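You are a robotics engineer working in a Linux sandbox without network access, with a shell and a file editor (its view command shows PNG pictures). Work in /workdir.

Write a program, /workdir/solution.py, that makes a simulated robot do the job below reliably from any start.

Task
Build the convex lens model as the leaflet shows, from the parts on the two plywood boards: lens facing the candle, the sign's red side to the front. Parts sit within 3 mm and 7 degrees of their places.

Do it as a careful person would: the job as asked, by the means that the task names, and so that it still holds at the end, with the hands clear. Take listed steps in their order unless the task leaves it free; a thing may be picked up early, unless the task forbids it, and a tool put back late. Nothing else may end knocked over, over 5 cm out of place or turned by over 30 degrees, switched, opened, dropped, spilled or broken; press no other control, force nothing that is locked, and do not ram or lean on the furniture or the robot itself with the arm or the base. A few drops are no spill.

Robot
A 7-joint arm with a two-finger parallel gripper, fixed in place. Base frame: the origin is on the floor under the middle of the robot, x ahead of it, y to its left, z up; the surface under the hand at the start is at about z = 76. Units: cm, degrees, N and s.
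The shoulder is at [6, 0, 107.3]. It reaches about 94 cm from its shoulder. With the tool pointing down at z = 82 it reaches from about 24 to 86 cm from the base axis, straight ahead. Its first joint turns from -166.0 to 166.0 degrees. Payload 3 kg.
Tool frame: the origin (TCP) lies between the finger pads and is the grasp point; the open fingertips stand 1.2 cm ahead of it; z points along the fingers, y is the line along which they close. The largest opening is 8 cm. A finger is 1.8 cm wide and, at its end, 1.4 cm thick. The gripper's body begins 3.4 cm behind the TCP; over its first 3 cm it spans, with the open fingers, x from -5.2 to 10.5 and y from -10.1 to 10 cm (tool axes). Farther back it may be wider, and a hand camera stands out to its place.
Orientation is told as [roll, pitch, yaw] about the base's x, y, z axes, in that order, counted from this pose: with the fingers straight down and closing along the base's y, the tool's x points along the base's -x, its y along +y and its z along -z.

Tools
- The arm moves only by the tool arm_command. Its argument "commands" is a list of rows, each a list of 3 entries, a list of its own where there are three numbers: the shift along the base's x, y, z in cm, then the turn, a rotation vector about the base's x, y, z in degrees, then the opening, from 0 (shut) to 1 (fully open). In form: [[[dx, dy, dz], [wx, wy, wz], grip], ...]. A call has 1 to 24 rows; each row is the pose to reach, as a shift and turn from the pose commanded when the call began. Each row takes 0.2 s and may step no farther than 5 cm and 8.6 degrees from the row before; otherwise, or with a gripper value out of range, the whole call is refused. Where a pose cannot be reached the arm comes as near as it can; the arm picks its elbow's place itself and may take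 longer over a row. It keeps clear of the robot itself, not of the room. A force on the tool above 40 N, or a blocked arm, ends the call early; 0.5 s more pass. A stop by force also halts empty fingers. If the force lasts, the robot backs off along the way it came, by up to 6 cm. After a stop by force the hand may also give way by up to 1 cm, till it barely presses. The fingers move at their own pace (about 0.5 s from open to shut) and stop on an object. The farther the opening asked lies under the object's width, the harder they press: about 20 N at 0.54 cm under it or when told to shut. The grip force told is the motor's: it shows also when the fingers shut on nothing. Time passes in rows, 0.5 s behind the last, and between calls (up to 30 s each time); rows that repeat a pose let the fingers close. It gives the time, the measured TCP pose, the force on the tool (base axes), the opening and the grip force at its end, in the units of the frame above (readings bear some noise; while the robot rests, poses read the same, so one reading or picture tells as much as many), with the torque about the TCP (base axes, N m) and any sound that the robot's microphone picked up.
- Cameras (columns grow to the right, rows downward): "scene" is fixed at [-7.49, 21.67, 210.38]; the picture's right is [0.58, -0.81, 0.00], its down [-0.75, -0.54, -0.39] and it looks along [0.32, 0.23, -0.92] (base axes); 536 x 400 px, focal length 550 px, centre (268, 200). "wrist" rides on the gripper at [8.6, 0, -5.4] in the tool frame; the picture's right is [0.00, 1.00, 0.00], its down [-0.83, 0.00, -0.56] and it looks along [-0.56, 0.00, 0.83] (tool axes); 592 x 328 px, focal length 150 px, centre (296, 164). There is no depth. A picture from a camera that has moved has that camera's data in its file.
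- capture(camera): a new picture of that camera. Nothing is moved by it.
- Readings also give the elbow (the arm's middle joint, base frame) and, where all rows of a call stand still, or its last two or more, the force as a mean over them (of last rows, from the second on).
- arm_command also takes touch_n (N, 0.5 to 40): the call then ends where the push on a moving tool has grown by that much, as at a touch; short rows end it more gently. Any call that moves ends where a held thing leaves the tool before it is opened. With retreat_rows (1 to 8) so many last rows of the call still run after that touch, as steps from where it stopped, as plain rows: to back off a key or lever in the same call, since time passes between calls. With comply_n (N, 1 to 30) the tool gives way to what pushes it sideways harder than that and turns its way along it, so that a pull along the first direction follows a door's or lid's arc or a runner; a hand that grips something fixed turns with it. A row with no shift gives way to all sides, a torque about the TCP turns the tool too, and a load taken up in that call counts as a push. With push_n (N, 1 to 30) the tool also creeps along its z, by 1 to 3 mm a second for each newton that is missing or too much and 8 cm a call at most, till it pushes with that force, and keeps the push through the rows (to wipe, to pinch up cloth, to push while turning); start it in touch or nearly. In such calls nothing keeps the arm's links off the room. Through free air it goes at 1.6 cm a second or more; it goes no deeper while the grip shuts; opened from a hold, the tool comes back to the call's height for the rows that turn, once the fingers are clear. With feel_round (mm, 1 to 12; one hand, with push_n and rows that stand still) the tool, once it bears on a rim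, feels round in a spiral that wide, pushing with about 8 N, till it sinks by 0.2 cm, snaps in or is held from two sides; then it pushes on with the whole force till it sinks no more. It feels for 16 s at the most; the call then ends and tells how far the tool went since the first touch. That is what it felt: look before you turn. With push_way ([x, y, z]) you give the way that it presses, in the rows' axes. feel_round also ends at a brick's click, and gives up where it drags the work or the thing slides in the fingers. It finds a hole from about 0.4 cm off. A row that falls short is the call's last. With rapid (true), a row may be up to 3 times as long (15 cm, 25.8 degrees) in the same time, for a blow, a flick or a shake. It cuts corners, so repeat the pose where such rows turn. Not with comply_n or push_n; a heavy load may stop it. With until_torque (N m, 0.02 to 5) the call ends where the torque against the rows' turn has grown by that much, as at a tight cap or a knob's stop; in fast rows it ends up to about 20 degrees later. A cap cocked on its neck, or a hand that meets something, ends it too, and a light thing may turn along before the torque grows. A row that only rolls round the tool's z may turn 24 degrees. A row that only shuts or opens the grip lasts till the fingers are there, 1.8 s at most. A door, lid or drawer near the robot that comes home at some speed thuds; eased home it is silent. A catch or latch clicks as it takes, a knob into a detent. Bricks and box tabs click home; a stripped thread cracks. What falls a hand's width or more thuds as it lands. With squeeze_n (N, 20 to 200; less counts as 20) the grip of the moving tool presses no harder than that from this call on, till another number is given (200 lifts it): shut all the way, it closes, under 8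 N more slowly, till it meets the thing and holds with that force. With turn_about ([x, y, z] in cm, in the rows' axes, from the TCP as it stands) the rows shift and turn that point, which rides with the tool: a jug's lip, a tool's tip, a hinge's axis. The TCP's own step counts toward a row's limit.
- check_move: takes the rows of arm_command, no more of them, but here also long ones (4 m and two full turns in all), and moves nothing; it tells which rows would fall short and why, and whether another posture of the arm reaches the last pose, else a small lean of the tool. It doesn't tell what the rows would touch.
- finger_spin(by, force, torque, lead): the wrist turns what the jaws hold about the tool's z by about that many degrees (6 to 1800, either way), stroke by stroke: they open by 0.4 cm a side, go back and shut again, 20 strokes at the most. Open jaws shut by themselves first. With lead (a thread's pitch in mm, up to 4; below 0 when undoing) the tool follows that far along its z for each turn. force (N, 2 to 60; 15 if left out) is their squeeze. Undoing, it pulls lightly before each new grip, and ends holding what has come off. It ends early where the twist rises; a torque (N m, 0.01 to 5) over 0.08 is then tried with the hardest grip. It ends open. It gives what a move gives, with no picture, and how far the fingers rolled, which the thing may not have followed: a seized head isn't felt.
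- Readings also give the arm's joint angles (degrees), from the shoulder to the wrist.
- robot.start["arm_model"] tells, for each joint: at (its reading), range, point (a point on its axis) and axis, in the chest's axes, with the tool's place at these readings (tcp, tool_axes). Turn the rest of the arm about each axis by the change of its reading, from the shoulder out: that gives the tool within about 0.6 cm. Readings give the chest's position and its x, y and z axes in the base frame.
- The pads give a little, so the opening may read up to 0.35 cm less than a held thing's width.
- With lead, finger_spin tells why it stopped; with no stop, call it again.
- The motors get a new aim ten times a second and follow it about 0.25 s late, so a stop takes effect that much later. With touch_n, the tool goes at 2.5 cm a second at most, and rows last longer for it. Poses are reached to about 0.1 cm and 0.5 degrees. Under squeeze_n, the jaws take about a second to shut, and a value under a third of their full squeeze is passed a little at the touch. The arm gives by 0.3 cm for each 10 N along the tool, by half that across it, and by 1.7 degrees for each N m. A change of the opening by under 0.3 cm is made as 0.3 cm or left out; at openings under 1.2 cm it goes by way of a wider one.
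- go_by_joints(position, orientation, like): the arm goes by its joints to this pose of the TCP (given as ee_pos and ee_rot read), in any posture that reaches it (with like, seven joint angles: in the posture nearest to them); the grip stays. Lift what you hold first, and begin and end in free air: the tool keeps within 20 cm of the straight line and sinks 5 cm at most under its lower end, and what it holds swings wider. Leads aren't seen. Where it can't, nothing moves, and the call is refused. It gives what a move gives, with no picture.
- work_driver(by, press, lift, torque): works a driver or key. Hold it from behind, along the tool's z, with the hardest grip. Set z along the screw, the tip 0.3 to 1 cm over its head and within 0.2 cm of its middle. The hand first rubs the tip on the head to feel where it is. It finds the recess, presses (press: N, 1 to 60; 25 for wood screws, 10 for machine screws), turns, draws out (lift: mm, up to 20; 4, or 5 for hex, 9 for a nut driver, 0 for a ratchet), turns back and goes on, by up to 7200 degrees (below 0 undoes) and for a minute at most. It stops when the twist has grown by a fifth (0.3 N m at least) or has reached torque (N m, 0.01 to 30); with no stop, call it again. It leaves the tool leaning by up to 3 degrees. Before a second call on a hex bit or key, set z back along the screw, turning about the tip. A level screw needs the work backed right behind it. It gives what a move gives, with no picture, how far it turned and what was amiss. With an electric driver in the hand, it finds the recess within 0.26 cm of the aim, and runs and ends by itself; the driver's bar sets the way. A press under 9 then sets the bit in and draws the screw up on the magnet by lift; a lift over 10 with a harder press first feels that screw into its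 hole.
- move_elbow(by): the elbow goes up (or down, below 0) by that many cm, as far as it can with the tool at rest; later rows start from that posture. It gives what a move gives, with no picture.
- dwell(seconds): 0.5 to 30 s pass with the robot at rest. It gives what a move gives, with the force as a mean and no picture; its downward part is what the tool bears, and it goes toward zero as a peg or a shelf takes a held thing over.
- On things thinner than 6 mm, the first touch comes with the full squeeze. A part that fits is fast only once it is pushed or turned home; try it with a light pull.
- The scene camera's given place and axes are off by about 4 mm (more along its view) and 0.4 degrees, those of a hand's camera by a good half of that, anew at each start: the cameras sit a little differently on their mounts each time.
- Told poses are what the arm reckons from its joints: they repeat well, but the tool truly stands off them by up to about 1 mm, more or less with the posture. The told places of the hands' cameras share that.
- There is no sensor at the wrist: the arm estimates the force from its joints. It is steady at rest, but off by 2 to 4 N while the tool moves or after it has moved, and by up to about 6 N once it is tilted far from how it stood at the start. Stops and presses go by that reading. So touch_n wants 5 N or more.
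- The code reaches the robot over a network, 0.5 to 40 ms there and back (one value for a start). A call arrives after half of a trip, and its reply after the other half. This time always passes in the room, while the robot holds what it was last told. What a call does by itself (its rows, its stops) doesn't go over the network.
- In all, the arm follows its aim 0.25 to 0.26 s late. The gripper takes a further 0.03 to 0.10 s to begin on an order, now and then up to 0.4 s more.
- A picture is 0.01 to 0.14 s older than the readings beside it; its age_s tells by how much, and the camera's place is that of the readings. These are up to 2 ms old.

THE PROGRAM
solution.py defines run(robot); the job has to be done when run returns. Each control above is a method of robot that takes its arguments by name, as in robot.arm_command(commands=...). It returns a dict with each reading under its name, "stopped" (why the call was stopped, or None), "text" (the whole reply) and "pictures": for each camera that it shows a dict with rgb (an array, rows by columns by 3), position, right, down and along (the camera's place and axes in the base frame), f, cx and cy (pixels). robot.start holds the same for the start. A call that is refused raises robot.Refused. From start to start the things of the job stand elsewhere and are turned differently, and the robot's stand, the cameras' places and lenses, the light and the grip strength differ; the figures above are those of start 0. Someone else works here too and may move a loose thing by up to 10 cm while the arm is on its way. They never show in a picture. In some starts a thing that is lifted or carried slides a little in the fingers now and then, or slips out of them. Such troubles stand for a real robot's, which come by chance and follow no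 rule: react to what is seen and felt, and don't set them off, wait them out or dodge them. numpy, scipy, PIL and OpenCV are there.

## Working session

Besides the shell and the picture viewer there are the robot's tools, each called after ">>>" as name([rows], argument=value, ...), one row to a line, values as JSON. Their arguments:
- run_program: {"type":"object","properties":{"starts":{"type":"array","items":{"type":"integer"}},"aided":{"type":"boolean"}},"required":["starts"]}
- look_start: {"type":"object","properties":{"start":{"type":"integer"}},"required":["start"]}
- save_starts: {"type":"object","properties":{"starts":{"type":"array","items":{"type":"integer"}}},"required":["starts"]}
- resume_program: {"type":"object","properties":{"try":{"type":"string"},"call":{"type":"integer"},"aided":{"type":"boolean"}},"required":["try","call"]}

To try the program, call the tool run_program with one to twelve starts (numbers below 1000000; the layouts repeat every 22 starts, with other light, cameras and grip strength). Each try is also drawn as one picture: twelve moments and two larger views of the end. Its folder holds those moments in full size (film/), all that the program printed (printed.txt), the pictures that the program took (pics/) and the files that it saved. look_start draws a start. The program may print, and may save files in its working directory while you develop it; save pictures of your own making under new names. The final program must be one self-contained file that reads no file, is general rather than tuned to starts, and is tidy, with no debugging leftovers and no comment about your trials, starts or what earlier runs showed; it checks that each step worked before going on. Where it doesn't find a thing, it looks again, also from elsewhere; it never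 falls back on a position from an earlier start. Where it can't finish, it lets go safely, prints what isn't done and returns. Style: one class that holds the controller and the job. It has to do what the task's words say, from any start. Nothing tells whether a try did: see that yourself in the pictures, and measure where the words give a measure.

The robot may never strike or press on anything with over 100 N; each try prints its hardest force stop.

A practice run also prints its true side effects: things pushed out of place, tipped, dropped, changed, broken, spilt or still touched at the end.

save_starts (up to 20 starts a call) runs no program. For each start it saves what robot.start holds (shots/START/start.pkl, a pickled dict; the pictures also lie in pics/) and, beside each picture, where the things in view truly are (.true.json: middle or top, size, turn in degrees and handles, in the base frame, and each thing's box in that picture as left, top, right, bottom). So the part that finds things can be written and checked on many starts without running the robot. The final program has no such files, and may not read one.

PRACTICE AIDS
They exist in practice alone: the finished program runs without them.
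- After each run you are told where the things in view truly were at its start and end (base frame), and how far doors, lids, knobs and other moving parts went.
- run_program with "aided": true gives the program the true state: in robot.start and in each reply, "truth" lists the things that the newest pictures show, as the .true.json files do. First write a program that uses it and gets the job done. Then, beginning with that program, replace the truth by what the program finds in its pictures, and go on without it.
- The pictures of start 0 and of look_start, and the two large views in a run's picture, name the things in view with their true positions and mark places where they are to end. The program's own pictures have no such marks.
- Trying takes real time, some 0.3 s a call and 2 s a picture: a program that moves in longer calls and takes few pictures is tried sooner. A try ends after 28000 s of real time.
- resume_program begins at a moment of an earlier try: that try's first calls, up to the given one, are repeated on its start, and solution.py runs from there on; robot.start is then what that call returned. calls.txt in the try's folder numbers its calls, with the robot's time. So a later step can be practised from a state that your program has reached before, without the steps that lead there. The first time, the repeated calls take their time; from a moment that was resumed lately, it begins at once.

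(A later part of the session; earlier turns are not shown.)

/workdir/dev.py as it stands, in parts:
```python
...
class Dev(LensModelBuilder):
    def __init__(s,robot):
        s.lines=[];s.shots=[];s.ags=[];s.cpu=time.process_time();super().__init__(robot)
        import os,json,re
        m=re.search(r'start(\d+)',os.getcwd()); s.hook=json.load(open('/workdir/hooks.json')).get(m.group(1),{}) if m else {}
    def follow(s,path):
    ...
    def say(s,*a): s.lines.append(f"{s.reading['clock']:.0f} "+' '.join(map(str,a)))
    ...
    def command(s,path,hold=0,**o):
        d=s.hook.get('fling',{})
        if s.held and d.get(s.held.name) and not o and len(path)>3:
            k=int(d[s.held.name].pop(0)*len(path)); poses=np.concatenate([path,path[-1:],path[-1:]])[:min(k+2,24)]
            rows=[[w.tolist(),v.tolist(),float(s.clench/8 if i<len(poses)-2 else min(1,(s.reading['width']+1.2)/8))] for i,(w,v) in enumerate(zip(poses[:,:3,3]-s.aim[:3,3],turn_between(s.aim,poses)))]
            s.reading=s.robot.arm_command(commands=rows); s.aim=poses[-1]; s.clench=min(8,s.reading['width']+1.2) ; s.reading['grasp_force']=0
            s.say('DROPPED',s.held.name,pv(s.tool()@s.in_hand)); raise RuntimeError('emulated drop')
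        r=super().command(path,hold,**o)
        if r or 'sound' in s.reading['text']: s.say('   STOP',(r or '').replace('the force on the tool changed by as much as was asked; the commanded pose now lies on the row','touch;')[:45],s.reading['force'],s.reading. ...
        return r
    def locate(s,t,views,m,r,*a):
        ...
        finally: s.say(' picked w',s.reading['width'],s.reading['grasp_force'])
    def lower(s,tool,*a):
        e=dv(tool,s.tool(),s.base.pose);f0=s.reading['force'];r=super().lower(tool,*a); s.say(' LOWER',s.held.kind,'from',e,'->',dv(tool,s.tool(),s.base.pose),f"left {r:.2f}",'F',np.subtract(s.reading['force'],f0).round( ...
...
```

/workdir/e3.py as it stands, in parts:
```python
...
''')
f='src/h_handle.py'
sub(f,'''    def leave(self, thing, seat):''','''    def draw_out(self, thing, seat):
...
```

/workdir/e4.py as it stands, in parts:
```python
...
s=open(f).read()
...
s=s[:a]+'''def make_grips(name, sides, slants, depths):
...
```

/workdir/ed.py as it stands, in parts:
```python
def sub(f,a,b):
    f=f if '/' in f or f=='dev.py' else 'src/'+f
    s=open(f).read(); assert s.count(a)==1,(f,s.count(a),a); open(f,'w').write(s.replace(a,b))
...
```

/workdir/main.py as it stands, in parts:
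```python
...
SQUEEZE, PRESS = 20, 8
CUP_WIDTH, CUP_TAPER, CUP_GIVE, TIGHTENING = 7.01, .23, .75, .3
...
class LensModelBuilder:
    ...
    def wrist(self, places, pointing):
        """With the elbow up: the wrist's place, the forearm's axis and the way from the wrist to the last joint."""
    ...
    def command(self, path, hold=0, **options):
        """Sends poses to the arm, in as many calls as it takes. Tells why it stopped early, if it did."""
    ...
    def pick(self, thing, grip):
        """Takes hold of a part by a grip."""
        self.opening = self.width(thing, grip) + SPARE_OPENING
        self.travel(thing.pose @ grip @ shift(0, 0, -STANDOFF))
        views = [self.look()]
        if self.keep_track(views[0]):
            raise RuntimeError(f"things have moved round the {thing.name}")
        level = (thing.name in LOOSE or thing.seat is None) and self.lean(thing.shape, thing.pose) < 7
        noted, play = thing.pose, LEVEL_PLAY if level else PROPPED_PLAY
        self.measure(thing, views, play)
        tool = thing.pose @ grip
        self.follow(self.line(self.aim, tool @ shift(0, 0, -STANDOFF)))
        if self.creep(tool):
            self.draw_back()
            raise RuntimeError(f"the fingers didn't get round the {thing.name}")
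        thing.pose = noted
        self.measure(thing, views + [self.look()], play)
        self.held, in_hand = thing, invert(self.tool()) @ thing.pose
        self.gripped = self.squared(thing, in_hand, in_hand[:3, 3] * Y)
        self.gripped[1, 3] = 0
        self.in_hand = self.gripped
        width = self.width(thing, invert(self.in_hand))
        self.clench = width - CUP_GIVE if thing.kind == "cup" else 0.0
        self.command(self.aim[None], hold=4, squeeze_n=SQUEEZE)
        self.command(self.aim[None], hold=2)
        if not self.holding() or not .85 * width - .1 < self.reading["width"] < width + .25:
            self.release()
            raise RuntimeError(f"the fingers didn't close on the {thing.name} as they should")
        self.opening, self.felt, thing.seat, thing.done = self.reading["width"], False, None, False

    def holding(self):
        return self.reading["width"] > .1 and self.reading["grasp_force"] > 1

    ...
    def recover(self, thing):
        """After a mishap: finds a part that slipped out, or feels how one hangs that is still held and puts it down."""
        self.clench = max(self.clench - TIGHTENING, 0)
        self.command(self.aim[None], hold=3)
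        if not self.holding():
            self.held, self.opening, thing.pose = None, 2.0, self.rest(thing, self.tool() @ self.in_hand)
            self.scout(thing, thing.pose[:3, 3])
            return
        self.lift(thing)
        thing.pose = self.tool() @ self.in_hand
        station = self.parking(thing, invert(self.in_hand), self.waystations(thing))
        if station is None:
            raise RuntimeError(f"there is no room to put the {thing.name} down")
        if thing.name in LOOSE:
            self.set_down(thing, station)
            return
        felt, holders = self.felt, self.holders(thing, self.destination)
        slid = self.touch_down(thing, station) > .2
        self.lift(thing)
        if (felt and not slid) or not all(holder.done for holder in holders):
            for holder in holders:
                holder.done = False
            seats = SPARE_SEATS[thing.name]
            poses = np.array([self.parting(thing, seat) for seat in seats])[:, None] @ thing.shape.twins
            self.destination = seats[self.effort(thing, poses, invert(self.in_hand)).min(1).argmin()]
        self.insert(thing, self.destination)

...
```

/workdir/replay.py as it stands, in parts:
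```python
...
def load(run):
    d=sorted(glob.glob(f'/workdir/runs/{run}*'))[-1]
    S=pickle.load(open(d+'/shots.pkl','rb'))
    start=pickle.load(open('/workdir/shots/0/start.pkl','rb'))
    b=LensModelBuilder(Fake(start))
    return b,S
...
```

View /workdir/runs/042_start2008/film.png

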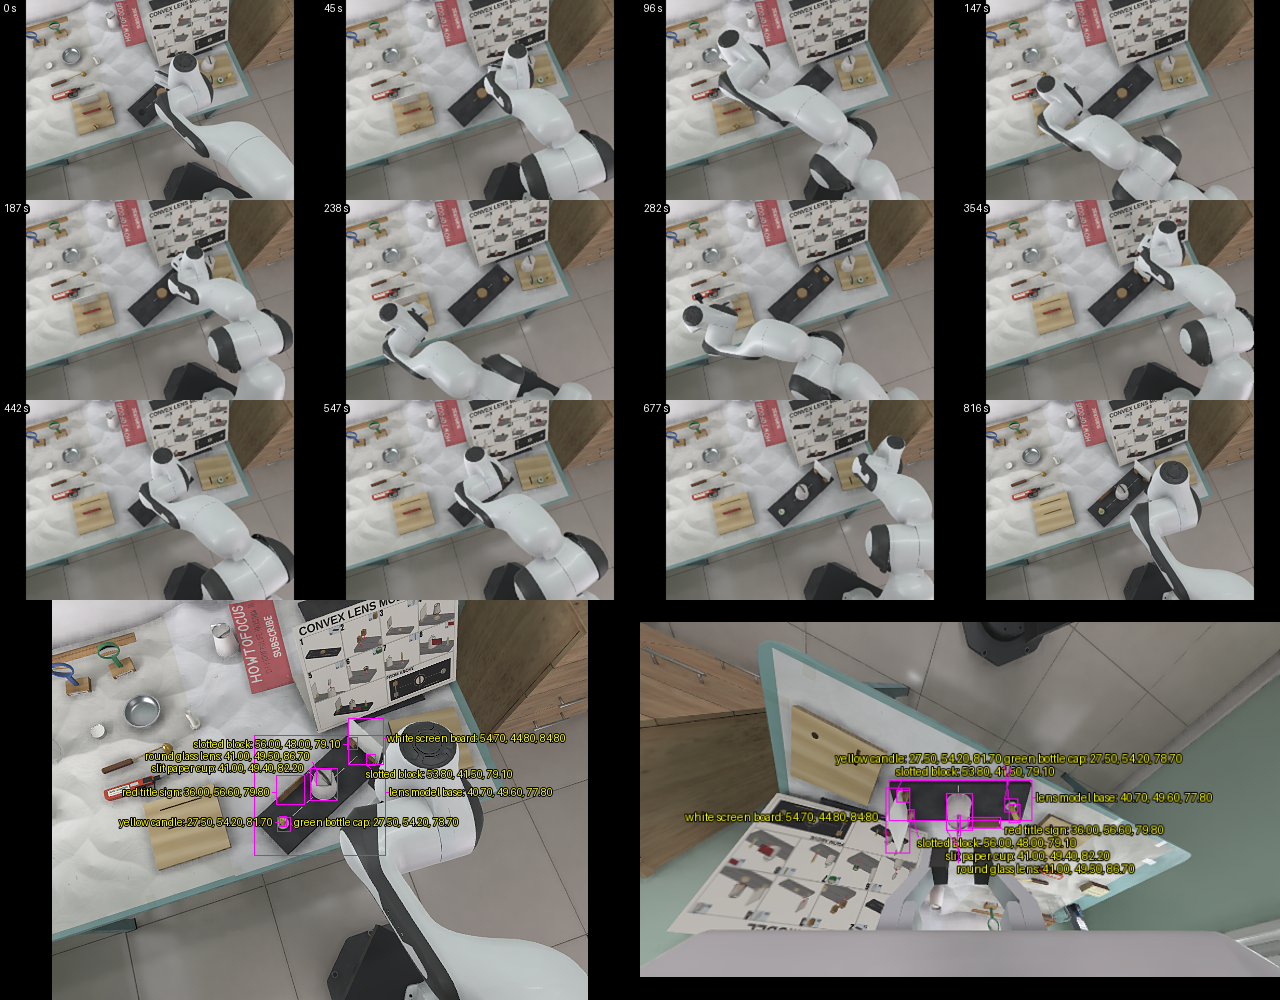

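```bash
cd /workdir && ls runs/042_start2007/pics | head -4; python - <<'E'
import json,glob,numpy as np
for f in sorted(glob.glob('runs/042_start2007/pics/*wrist.json')):
    j=json.load(open(f)); p=np.array(j['position'])
    if np.linalg.norm(p[:2]-[56.5,32.9])<10 and p[2]<96: print(f,p)
E
awk 'NR>=130 && NR<=160' runs/042_start2007/calls.txt | tr '\n' ';'
```

```text
000_scene.json
000_scene.png
000_wrist.json
000_wrist.png
runs/042_start2007/pics/186_wrist.json [48.96 32.32 92.67]
runs/042_start2007/pics/188_wrist.json [60.01 25.88 92.75]
runs/042_start2007/pics/191_wrist.json [63.29 27.46 94.27]
runs/042_start2007/pics/194_wrist.json [63.35 27.56 90.26]
runs/042_start2007/pics/200_wrist.json [62.77 29.05 93.14]
runs/042_start2007/pics/204_wrist.json [49.29 31.15 92.73]
runs/042_start2007/pics/206_wrist.json [53.3  24.96 94.11]
runs/042_start2007/pics/209_wrist.json [53.24 25.01 90.16]
runs/042_start2007/pics/214_wrist.json [53.15 24.95 94.66]
runs/042_start2007/pics/232_wrist.json [49.13 32.59 88.85]
runs/042_start2007/pics/301_wrist.json [49.23 30.55 90.59]
130 334.9 s capture;131 336.6 s arm_command;132 339.7 s arm_command;133 339.7 s capture;134 341.9 s arm_command;135 343.0 s arm_command;136 344.5 s arm_command;137 345.8 s arm_command;138 346.9 s arm_command;139 348.1 s arm_command;140 350.0 s arm_command;141 350.9 s arm_command;142 352.4 s arm_command;143 354.3 s arm_command;144 355.8 s arm_command;145 357.7 s arm_command;146 360.6 s arm_command;147 363.4 s arm_command;148 363.5 s capture;149 366.5 s arm_command;150 366.5 s capture;151 371.0 s arm_command;152 371.1 s capture;153 377.0 s arm_command;154 377.7 s arm_command;155 377.7 s capture;156 385.4 s arm_command;157 386.7 s arm_command;158 387.9 s move_elbow;159 387.9 s capture;160 394.0 s arm_command;
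```

```bash
cd /workdir && cp solution.py final1.py && awk 'NR>=192 && NR<=214' runs/042_start2007/calls.txt | tr '\n' ';' && cat > solution.py <<'E'
def run(robot):
    r=robot.start
    print(r['width'],r['grasp_force'],r['stopped'],r['ee_pos'])
    for i in range(3):
        r=robot.arm_command(commands=[[[0,0,0],[0,0,0],4.65/8]]*3)
        print(r['width'],r['grasp_force'],r['stopped'])
E
```

```text
192 465.3 s arm_command;193 467.2 s arm_command;194 470.1 s arm_command;195 472.3 s arm_command;196 472.3 s capture;197 477.3 s arm_command;198 478.5 s move_elbow;199 478.5 s capture;200 484.2 s arm_command;201 484.2 s capture;202 489.4 s arm_command;203 489.4 s capture;204 493.5 s arm_command;205 494.6 s move_elbow;206 494.6 s capture;207 496.1 s arm_command;208 499.2 s arm_command;209 499.3 s capture;210 501.6 s arm_command;211 502.7 s arm_command;212 506.8 s arm_command;213 506.9 s capture;214 512.5 s arm_command;
```

>>> resume_program(try="042_start2007", call=196)

```text
start 2007: the program ran to its end; ended at 476 s after 3 calls; force stops 0; side effects: none; picture: runs/043_start2007/film.png
truly, at the start (base frame, cm): lens model base middle [29.9, 62.5, 77.8], turned -48.0 degrees; slotted block middle [-6.2, 76.0, 79.2], turned -4.0 degrees; slotted block middle [6.1, 72.8, 79.2], turned -166.0 degrees; white screen board middle [6.5, 84.0, 82.1], turned -40.0 degrees; red title sign middle [3.0, 79.9, 78.9], turned -40.0 degrees; slit paper cup middle [56.5, 32.9, 81.4], turned -38.0 degrees; round glass lens middle [42.4, 30.8, 78.9], turned -140.0 degrees; green bottle cap middle [37.9, 32.2, 78.5], turned 5.0 degrees; yellow candle middle [47.6, 23.5, 80.0], turned 130.0 degrees; lens parts board middle [48.3, 30.5, 76.8], turned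 -50.0 degrees
truly, at the end (base frame, cm): lens model base middle [29.9, 62.5, 77.8], turned -48.0 degrees; slotted block middle [22.4, 76.0, 79.1], turned -47.0 degrees; slotted block middle [17.3, 71.4, 79.1], turned -47.0 degrees; white screen board middle [19.9, 73.7, 84.8], turned -138.0 degrees; red title sign middle [3.0, 79.9, 78.9], turned -40.0 degrees; slit paper cup middle [29.6, 62.9, 82.2], turned 43.0 degrees; screen parts board middle [2.7, 79.5, 76.8], turned -40.0 degrees; candle middle [27.5, 96.9, 80.4], turned -25.0 degrees; lens model leaflet middle [63.6, 60.2, 90.8], turned -50.0 degrees; lens parts board middle [48.3, 30.5, 76.8], turned -50.0 degrees; lighter trigger middle [5.1, 99.3, 77.0], slid to -0.0 (shut 0.0, open 0.8); card sign middle [59.2, 93.4, 76.4], turned -45.0 degrees
truly, parts that move: lighter trigger slides from 0 (shut) to 8 (open) mm: -0 at the start, -0 to -0 on the way, -0 at the end
6.59 0.0 None [26.99, 64.33, 90.01]
4.68 0.0 None
4.68 0.1 None
4.68 0.0 None
```

```bash
cd /workdir && python - <<'E'
import glob
P=sorted(glob.glob('runs/042_start2007/pics/*wrist.json'))[1:]
C=[l.split() for l in open('runs/042_start2007/calls.txt')]
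K=[c for c in C if c[-1]=='capture']
print(len(P),len(K))
for p,k in zip(P,K):
    if 184<int(p.split('/')[-1][:3])<216: print(p[-14:],k)
E
```

```text
101 101
186_wrist.json ['159', '387.9', 's', 'capture']
188_wrist.json ['161', '394.0', 's', 'capture']
191_wrist.json ['163', '401.3', 's', 'capture']
194_wrist.json ['166', '406.0', 's', 'capture']
200_wrist.json ['172', '416.6', 's', 'capture']
204_wrist.json ['175', '427.4', 's', 'capture']
206_wrist.json ['177', '436.3', 's', 'capture']
209_wrist.json ['180', '441.1', 's', 'capture']
214_wrist.json ['184', '449.1', 's', 'capture']
```

>>> resume_program(try="042_start2007", call=168)

```text
start 2007: the program ran to its end; ended at 413 s after 3 calls; force stops 0; side effects: lm cup is still touched; picture: runs/044_start2007/film.png
truly, at the start (base frame, cm): lens model base middle [29.9, 62.5, 77.8], turned -48.0 degrees; slotted block middle [-6.2, 76.0, 79.2], turned -4.0 degrees; slotted block middle [6.1, 72.8, 79.2], turned -166.0 degrees; white screen board middle [6.5, 84.0, 82.1], turned -40.0 degrees; red title sign middle [3.0, 79.9, 78.9], turned -40.0 degrees; slit paper cup middle [56.5, 32.9, 81.4], turned -38.0 degrees; round glass lens middle [42.4, 30.8, 78.9], turned -140.0 degrees; green bottle cap middle [37.9, 32.2, 78.5], turned 5.0 degrees; yellow candle middle [47.6, 23.5, 80.0], turned 130.0 degrees; lens parts board middle [48.3, 30.5, 76.8], turned -50.0 degrees
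truly, at the end (base frame, cm): lens model base middle [29.9, 62.5, 77.8], turned -48.0 degrees; slotted block middle [22.4, 76.0, 79.1], turned -47.0 degrees; slotted block middle [17.3, 71.4, 79.1], turned -47.0 degrees; white screen board middle [19.9, 73.6, 84.8], turned -138.0 degrees; red title sign middle [3.0, 79.9, 78.9], turned -40.0 degrees; slit paper cup middle [56.5, 32.9, 81.4], turned -38.0 degrees; round glass lens middle [42.4, 30.8, 78.9], turned -140.0 degrees; green bottle cap middle [37.9, 32.2, 78.5], turned 6.0 degrees; yellow candle middle [47.6, 23.5, 80.0], turned 130.0 degrees; lens parts board middle [48.3, 30.5, 76.8], turned -50.0 degrees; lens model leaflet middle [63.6, 60.2, 90.8], turned -50.0 degrees; base board middle [72.2, 66.8, 76.8], turned -52.0 degrees
truly, parts that move: lighter trigger slides from 0 (shut) to 8 (open) mm: -0 at the start, -0 to -0 on the way, -0 at the end
4.28 22.0 None [56.57, 32.86, 84.75]
4.79 6.3 None
4.79 6.4 None
4.79 6.3 None
```

>>> resume_program(try="042_start2007", call=167)

```text
start 2007: the program ran to its end; ended at 412 s after 3 calls; force stops 0; side effects: lm cup is still touched; picture: runs/045_start2007/film.png
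truly, at the start (base frame, cm): lens model base middle [29.9, 62.5, 77.8], turned -48.0 degrees; slotted block middle [-6.2, 76.0, 79.2], turned -4.0 degrees; slotted block middle [6.1, 72.8, 79.2], turned -166.0 degrees; white screen board middle [6.5, 84.0, 82.1], turned -40.0 degrees; red title sign middle [3.0, 79.9, 78.9], turned -40.0 degrees; slit paper cup middle [56.5, 32.9, 81.4], turned -38.0 degrees; round glass lens middle [42.4, 30.8, 78.9], turned -140.0 degrees; green bottle cap middle [37.9, 32.2, 78.5], turned 5.0 degrees; yellow candle middle [47.6, 23.5, 80.0], turned 130.0 degrees; lens parts board middle [48.3, 30.5, 76.8], turned -50.0 degrees
truly, at the end (base frame, cm): lens model base middle [29.9, 62.5, 77.8], turned -48.0 degrees; slotted block middle [22.4, 76.0, 79.1], turned -47.0 degrees; slotted block middle [17.3, 71.4, 79.1], turned -47.0 degrees; white screen board middle [19.9, 73.6, 84.8], turned -138.0 degrees; red title sign middle [3.0, 79.9, 78.9], turned -40.0 degrees; slit paper cup middle [56.5, 32.9, 81.4], turned -38.0 degrees; round glass lens middle [42.4, 30.8, 78.9], turned -140.0 degrees; green bottle cap middle [37.9, 32.2, 78.5], turned 6.0 degrees; yellow candle middle [47.6, 23.5, 80.0], turned 130.0 degrees; lens parts board middle [48.3, 30.5, 76.8], turned -50.0 degrees; lens model leaflet middle [63.6, 60.2, 90.8], turned -50.0 degrees; base board middle [72.2, 66.8, 76.8], turned -52.0 degrees
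truly, parts that move: lighter trigger slides from 0 (shut) to 8 (open) mm: -0 at the start, -0 to -0 on the way, -0 at the end
5.62 0.1 stopped in row 5: the held thing left the tool; the commanded pose is now the measured one [56.58, 32.86, 84.73]
4.28 22.1 None
4.79 6.4 None
4.79 6.4 None
```

```bash
cd /workdir && python - <<'E'
from ed import *
sub('src/h_handle.py','''        self.command(self.aim[None], hold=4, squeeze_n=SQUEEZE)
        self.command(self.aim[None], hold=2)
''','''        self.clasp()
''')
sub('src/h_handle.py','''        self.clench = max(self.clench - TIGHTENING, 0)
        self.command(self.aim[None], hold=3)
''','''        self.clench = max(self.clench - TIGHTENING, 0)
        self.clasp()
''')
sub('src/h_handle.py','''    def holding(self):
''','''    def clasp(self):
        """Shuts the fingers and waits till they rest; on a soft part they swing to and fro for a while."""
        self.command(self.aim[None], hold=4, squeeze_n=SQUEEZE)
        for _ in range(6):
            before = self.reading["width"], self.reading["grasp_force"]
            self.command(self.aim[None], hold=2)
            if abs(self.reading["width"] - before[0]) < .03 and abs(self.reading["grasp_force"] - before[1]) < 1:
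                return

    def holding(self):
''')
sub('dev.py','''    def lower(s,tool,*a):''','''    def clasp(s):
        s.seq=[]; super().clasp(); s.say(' clasp',s.held.kind,s.seq); s.seq=None
    def lower(s,tool,*a):''')
sub('dev.py','''        r=super().command(path,hold,**o)
''','''        r=super().command(path,hold,**o)
        if getattr(s,'seq',None) is not None: s.seq.append((s.reading['width'],s.reading['grasp_force']))
''')
import json
h={str(s):{'only':['cup']} for s in range(1103,1111)}
h['1103']['only']=['cup','lens','cap']; h['1104']['slide']={'cup':0}
json.dump(h,open('hooks.json','w'))
E
./build.sh; awk 'length>120' main.py; cp wrapper.py solution.py
```

```text
(no output)
```

>>> run_program(starts=[1103,1104,1105,1106,1107,1108], aided=true)

```text
start 1103: the program ran to its end; ended at 353 s after 140 calls; force stops 0; side effects: none; picture: runs/046_start1103/film.png
truly, at the start (base frame, cm): lens model base middle [35.0, 51.2, 77.8], turned -32.0 degrees; slotted block middle [1.0, 73.5, 79.2], turned -95.0 degrees; slotted block middle [10.9, 84.6, 79.2], turned 10.0 degrees; white screen board middle [16.7, 77.4, 82.1], turned -45.0 degrees; red title sign middle [13.0, 73.6, 78.9], turned -45.0 degrees; slit paper cup middle [59.8, 32.0, 81.4], turned 94.0 degrees; round glass lens middle [50.1, 24.8, 78.9], turned -122.0 degrees; green bottle cap middle [54.8, 14.0, 77.5], turned -25.0 degrees; yellow candle middle [57.4, 19.5, 80.0], turned 148.0 degrees; screen parts board middle [12.6, 73.2, 76.8], turned -45.0 degrees
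truly, at the end (base frame, cm): lens model base middle [35.0, 51.2, 77.8], turned -32.0 degrees; slotted block middle [1.0, 73.5, 79.2], turned -95.0 degrees; slotted block middle [10.9, 84.6, 79.2], turned 10.0 degrees; white screen board middle [16.7, 77.4, 82.1], turned -45.0 degrees; red title sign middle [13.0, 73.6, 78.9], turned -45.0 degrees; slit paper cup middle [34.5, 51.5, 82.2], turned 58.0 degrees; round glass lens middle [34.4, 51.5, 86.7], turned 57.0 degrees; green bottle cap middle [46.8, 43.7, 78.7], turned 66.0 degrees; yellow candle middle [57.4, 19.6, 80.0], turned 148.0 degrees
truly, parts that move: lighter trigger slides from 0 (shut) to 8 (open) mm: -0 at the start, -0 to -0 on the way, -0 at the end
The model is built.

start 1104: the program ran to its end; ended at 203 s after 62 calls; force stops 0; side effects: none; picture: runs/046_start1104/film.png
truly, at the start (base frame, cm): lens model base middle [42.6, 50.6, 77.8], turned -41.0 degrees; slotted block middle [17.6, 76.4, 79.2], turned -64.0 degrees; slotted block middle [12.5, 72.8, 79.2], turned 127.0 degrees; white screen board middle [20.6, 76.5, 82.1], turned -58.0 degrees; red title sign middle [16.1, 73.7, 78.9], turned -58.0 degrees; slit paper cup middle [64.5, 33.7, 81.4], turned 46.0 degrees; round glass lens middle [58.3, 28.0, 78.9], turned -134.0 degrees; green bottle cap middle [72.6, 29.9, 78.5], turned -152.0 degrees; yellow candle middle [64.3, 21.3, 80.0], turned 136.0 degrees; screen parts board middle [15.7, 73.4, 76.8], turned -58.0 degrees
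truly, at the end (base frame, cm): lens model base middle [42.6, 50.6, 77.8], turned -41.0 degrees; slotted block middle [17.6, 76.4, 79.2], turned -64.0 degrees; slotted block middle [12.5, 72.8, 79.2], turned 127.0 degrees; white screen board middle [20.6, 76.5, 82.1], turned -58.0 degrees; red title sign middle [16.1, 73.7, 78.9], turned -58.0 degrees; slit paper cup middle [42.4, 50.9, 82.2], turned 49.0 degrees; round glass lens middle [58.3, 28.0, 78.9], turned -134.0 degrees; green bottle cap middle [72.5, 29.9, 78.5], turned -152.0 degrees; yellow candle middle [64.3, 21.3, 80.0], turned 136.0 degrees
truly, parts that move: lighter trigger slides from 0 (shut) to 8 (open) mm: -0 at the start, -0 to -0 on the way, -0 at the end; matchbox tray slides from 0 (shut) to 98 (open) mm: 0 at the start, 0 to 0 on the way, 0 at the end
The model is built.

start 1105: the program ran to its end; ended at 195 s after 62 calls; force stops 0; side effects: none; picture: runs/046_start1105/film.png
truly, at the start (base frame, cm): lens model base middle [29.9, 62.5, 77.8], turned -48.0 degrees; slotted block middle [-6.2, 76.1, 79.2], turned -4.0 degrees; slotted block middle [6.1, 72.8, 79.2], turned -166.0 degrees; white screen board middle [6.5, 84.0, 82.1], turned -40.0 degrees; red title sign middle [3.1, 79.9, 78.9], turned -40.0 degrees; slit paper cup middle [56.5, 32.8, 81.4], turned -38.0 degrees; round glass lens middle [42.4, 30.8, 78.9], turned -140.0 degrees; green bottle cap middle [37.9, 32.2, 78.5], turned 5.0 degrees; yellow candle middle [47.7, 23.4, 80.0], turned 130.0 degrees; lens parts board middle [48.3, 30.5, 76.8], turned -50.0 degrees; lens model leaflet middle [63.7, 60.1, 90.8], turned -51.0 degrees
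truly, at the end (base frame, cm): lens model base middle [29.9, 62.5, 77.8], turned -48.0 degrees; slotted block middle [-6.2, 76.1, 79.2], turned -4.0 degrees; slotted block middle [6.1, 72.8, 79.2], turned -166.0 degrees; white screen board middle [6.5, 84.0, 82.1], turned -40.0 degrees; red title sign middle [3.1, 79.9, 78.9], turned -40.0 degrees; slit paper cup middle [29.7, 62.9, 82.2], turned 42.0 degrees; round glass lens middle [42.4, 30.8, 78.9], turned -140.0 degrees; green bottle cap middle [37.9, 32.2, 78.5], turned 5.0 degrees; yellow candle middle [47.7, 23.4, 80.0], turned 130.0 degrees
truly, parts that move: lighter trigger slides from 0 (shut) to 8 (open) mm: -0 at the start, -0 to -0 on the way, -0 at the end
The model is built.

start 1106: the program ran to its end; ended at 189 s after 57 calls; force stops 0; side effects: none; picture: runs/046_start1106/film.png
truly, at the start (base frame, cm): lens model base middle [40.7, 49.6, 77.8], turned 161.0 degrees; slotted block middle [22.3, 69.8, 79.2], turned -108.0 degrees; slotted block middle [10.5, 70.8, 79.2], turned -20.0 degrees; white screen board middle [20.1, 80.7, 82.1], turned -45.0 degrees; red title sign middle [16.3, 77.0, 78.9], turned -45.0 degrees; slit paper cup middle [66.6, 34.5, 81.4], turned 40.0 degrees; round glass lens middle [59.8, 29.5, 78.9], turned -140.0 degrees; green bottle cap middle [61.7, 25.0, 78.5], turned 166.0 degrees; yellow candle middle [65.1, 22.2, 80.0], turned 130.0 degrees; lens parts board middle [65.7, 29.2, 76.8], turned -50.0 degrees
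truly, at the end (base frame, cm): lens model base middle [40.7, 49.6, 77.8], turned 161.0 degrees; slotted block middle [22.3, 69.8, 79.2], turned -108.0 degrees; slotted block middle [10.5, 70.8, 79.2], turned -20.0 degrees; white screen board middle [20.1, 80.7, 82.1], turned -45.0 degrees; red title sign middle [16.3, 77.0, 78.9], turned -45.0 degrees; slit paper cup middle [41.3, 49.4, 82.2], turned 71.0 degrees; round glass lens middle [59.8, 29.5, 78.9], turned -140.0 degrees; green bottle cap middle [61.7, 25.0, 78.5], turned 166.0 degrees; yellow candle middle [65.1, 22.2, 80.0], turned 130.0 degrees
truly, parts that move: lighter trigger slides from 0 (shut) to 8 (open) mm: -0 at the start, -0 to -0 on the way, -0 at the end; matchbox tray slides from 0 (shut) to 98 (open) mm: 0 at the start, 0 to 0 on the way, 0 at the end
The model is built.

start 1107: the program ran to its end; ended at 198 s after 62 calls; force stops 0; side effects: none; picture: runs/046_start1107/film.png
truly, at the start (base frame, cm): lens model base middle [38.7, 55.1, 77.8], turned -57.0 degrees; slotted block middle [3.8, 79.2, 79.2], turned 23.0 degrees; slotted block middle [22.9, 76.4, 77.2], turned 9.0 degrees; white screen board middle [12.7, 77.4, 82.1], turned -40.0 degrees; red title sign middle [9.2, 73.4, 78.9], turned -40.0 degrees; slit paper cup middle [59.7, 32.7, 81.4], turned 10.0 degrees; round glass lens middle [50.8, 27.4, 78.9], turned -147.0 degrees; green bottle cap middle [59.8, 15.5, 77.6], turned 59.0 degrees; yellow candle middle [55.2, 19.4, 80.0], turned 123.0 degrees; lens parts board middle [56.6, 26.4, 76.8], turned -57.0 degrees
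truly, at the end (base frame, cm): lens model base middle [38.7, 55.1, 77.8], turned -57.0 degrees; slotted block middle [3.8, 79.2, 79.2], turned 23.0 degrees; slotted block middle [22.9, 76.4, 77.2], turned 9.0 degrees; white screen board middle [12.7, 77.4, 82.1], turned -40.0 degrees; red title sign middle [9.2, 73.4, 78.9], turned -40.0 degrees; slit paper cup middle [38.5, 55.4, 82.2], turned 33.0 degrees; round glass lens middle [50.8, 27.4, 78.9], turned -147.0 degrees; green bottle cap middle [59.8, 15.5, 77.6], turned 59.0 degrees; yellow candle middle [55.2, 19.4, 80.0], turned 123.0 degrees
truly, parts that move: lighter trigger slides from 0 (shut) to 8 (open) mm: -0 at the start, -0 to -0 on the way, -0 at the end; matchbox tray slides from 0 (shut) to 98 (open) mm: 0 at the start, 0 to 0 on the way, 0 at the end
The model is built.

start 1108: the program ran to its end; ended at 192 s after 60 calls; force stops 0; side effects: none; picture: runs/046_start1108/film.png
truly, at the start (base frame, cm): lens model base middle [38.4, 48.2, 77.8], turned -34.0 degrees; slotted block middle [4.3, 64.0, 79.2], turned -44.0 degrees; slotted block middle [10.0, 52.3, 77.2], turned -110.0 degrees; white screen board middle [9.9, 69.7, 82.1], turned -44.0 degrees; red title sign middle [6.2, 65.9, 78.9], turned -44.0 degrees; slit paper cup middle [59.5, 27.1, 81.4], turned -10.0 degrees; round glass lens middle [51.4, 21.3, 78.9], turned -145.0 degrees; green bottle cap middle [61.0, 16.9, 78.5], turned 125.0 degrees; yellow candle middle [56.1, 13.5, 80.0], turned 125.0 degrees; screen parts board middle [5.9, 65.5, 76.8], turned -44.0 degrees
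truly, at the end (base frame, cm): lens model base middle [38.4, 48.2, 77.8], turned -34.0 degrees; slotted block middle [4.3, 64.0, 79.2], turned -44.0 degrees; slotted block middle [10.0, 52.3, 77.2], turned -110.0 degrees; white screen board middle [9.9, 69.7, 82.1], turned -44.0 degrees; red title sign middle [6.2, 65.9, 78.9], turned -44.0 degrees; slit paper cup middle [37.9, 48.5, 82.2], turned 56.0 degrees; round glass lens middle [51.4, 21.3, 78.9], turned -145.0 degrees; green bottle cap middle [61.0, 16.9, 78.5], turned 125.0 degrees; yellow candle middle [56.1, 13.5, 80.0], turned 125.0 degrees
truly, parts that move: lighter trigger slides from 0 (shut) to 8 (open) mm: -0 at the start, -0 to -0 on the way, -0 at the end
The model is built.
```

```bash
cd /workdir && for d in runs/046_*; do echo == $d; grep -E "clasp|TROUBLE|INSPECT|held thing" $d/log.txt | cut -c1-130; done; echo '{}' > hooks.json; cp main.py solution.py
```

```text
== runs/046_start1103
153  clasp cup [(4.83, 7.6), (4.83, 7.6)]
183 INSPECT cup True [0.05 0.21] [ 0.05 -0.02  0.01]
206  clasp lens [(0.63, 28.8), (0.63, 28.5)]
235 INSPECT lens True [0.07 1.19] [ 0.02 -0.07  0.  ]
265  clasp cap [(3.0, 17.8), (3.0, 18.3)]
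311  clasp cap [(2.97, 17.3), (2.97, 17.9)]
346 INSPECT cap True [0.03 0.18] [ 0.03  0.01 -0.  ]
== runs/046_start1104
157  clasp cup [(4.76, 8.7), (4.76, 9.3)]
195 INSPECT cup True [0.12 0.13] [0.09 0.08 0.01]
== runs/046_start1105
157  clasp cup [(4.84, 6.8), (4.84, 6.9)]
190 INSPECT cup True [0.08 0.33] [0.08 0.02 0.  ]
== runs/046_start1106
154  clasp cup [(4.82, 7.4), (4.82, 7.3)]
184 INSPECT cup True [0.12 0.21] [-0.11  0.05  0.01]
== runs/046_start1107
162  clasp cup [(4.84, 7.2), (4.84, 6.7)]
194 INSPECT cup True [0.12 0.07] [ 0.12 -0.02  0.01]
== runs/046_start1108
157  clasp cup [(4.84, 7.1), (4.84, 7.4)]
187 INSPECT cup True [0.07 0.14] [-0.07  0.    0.  ]
```

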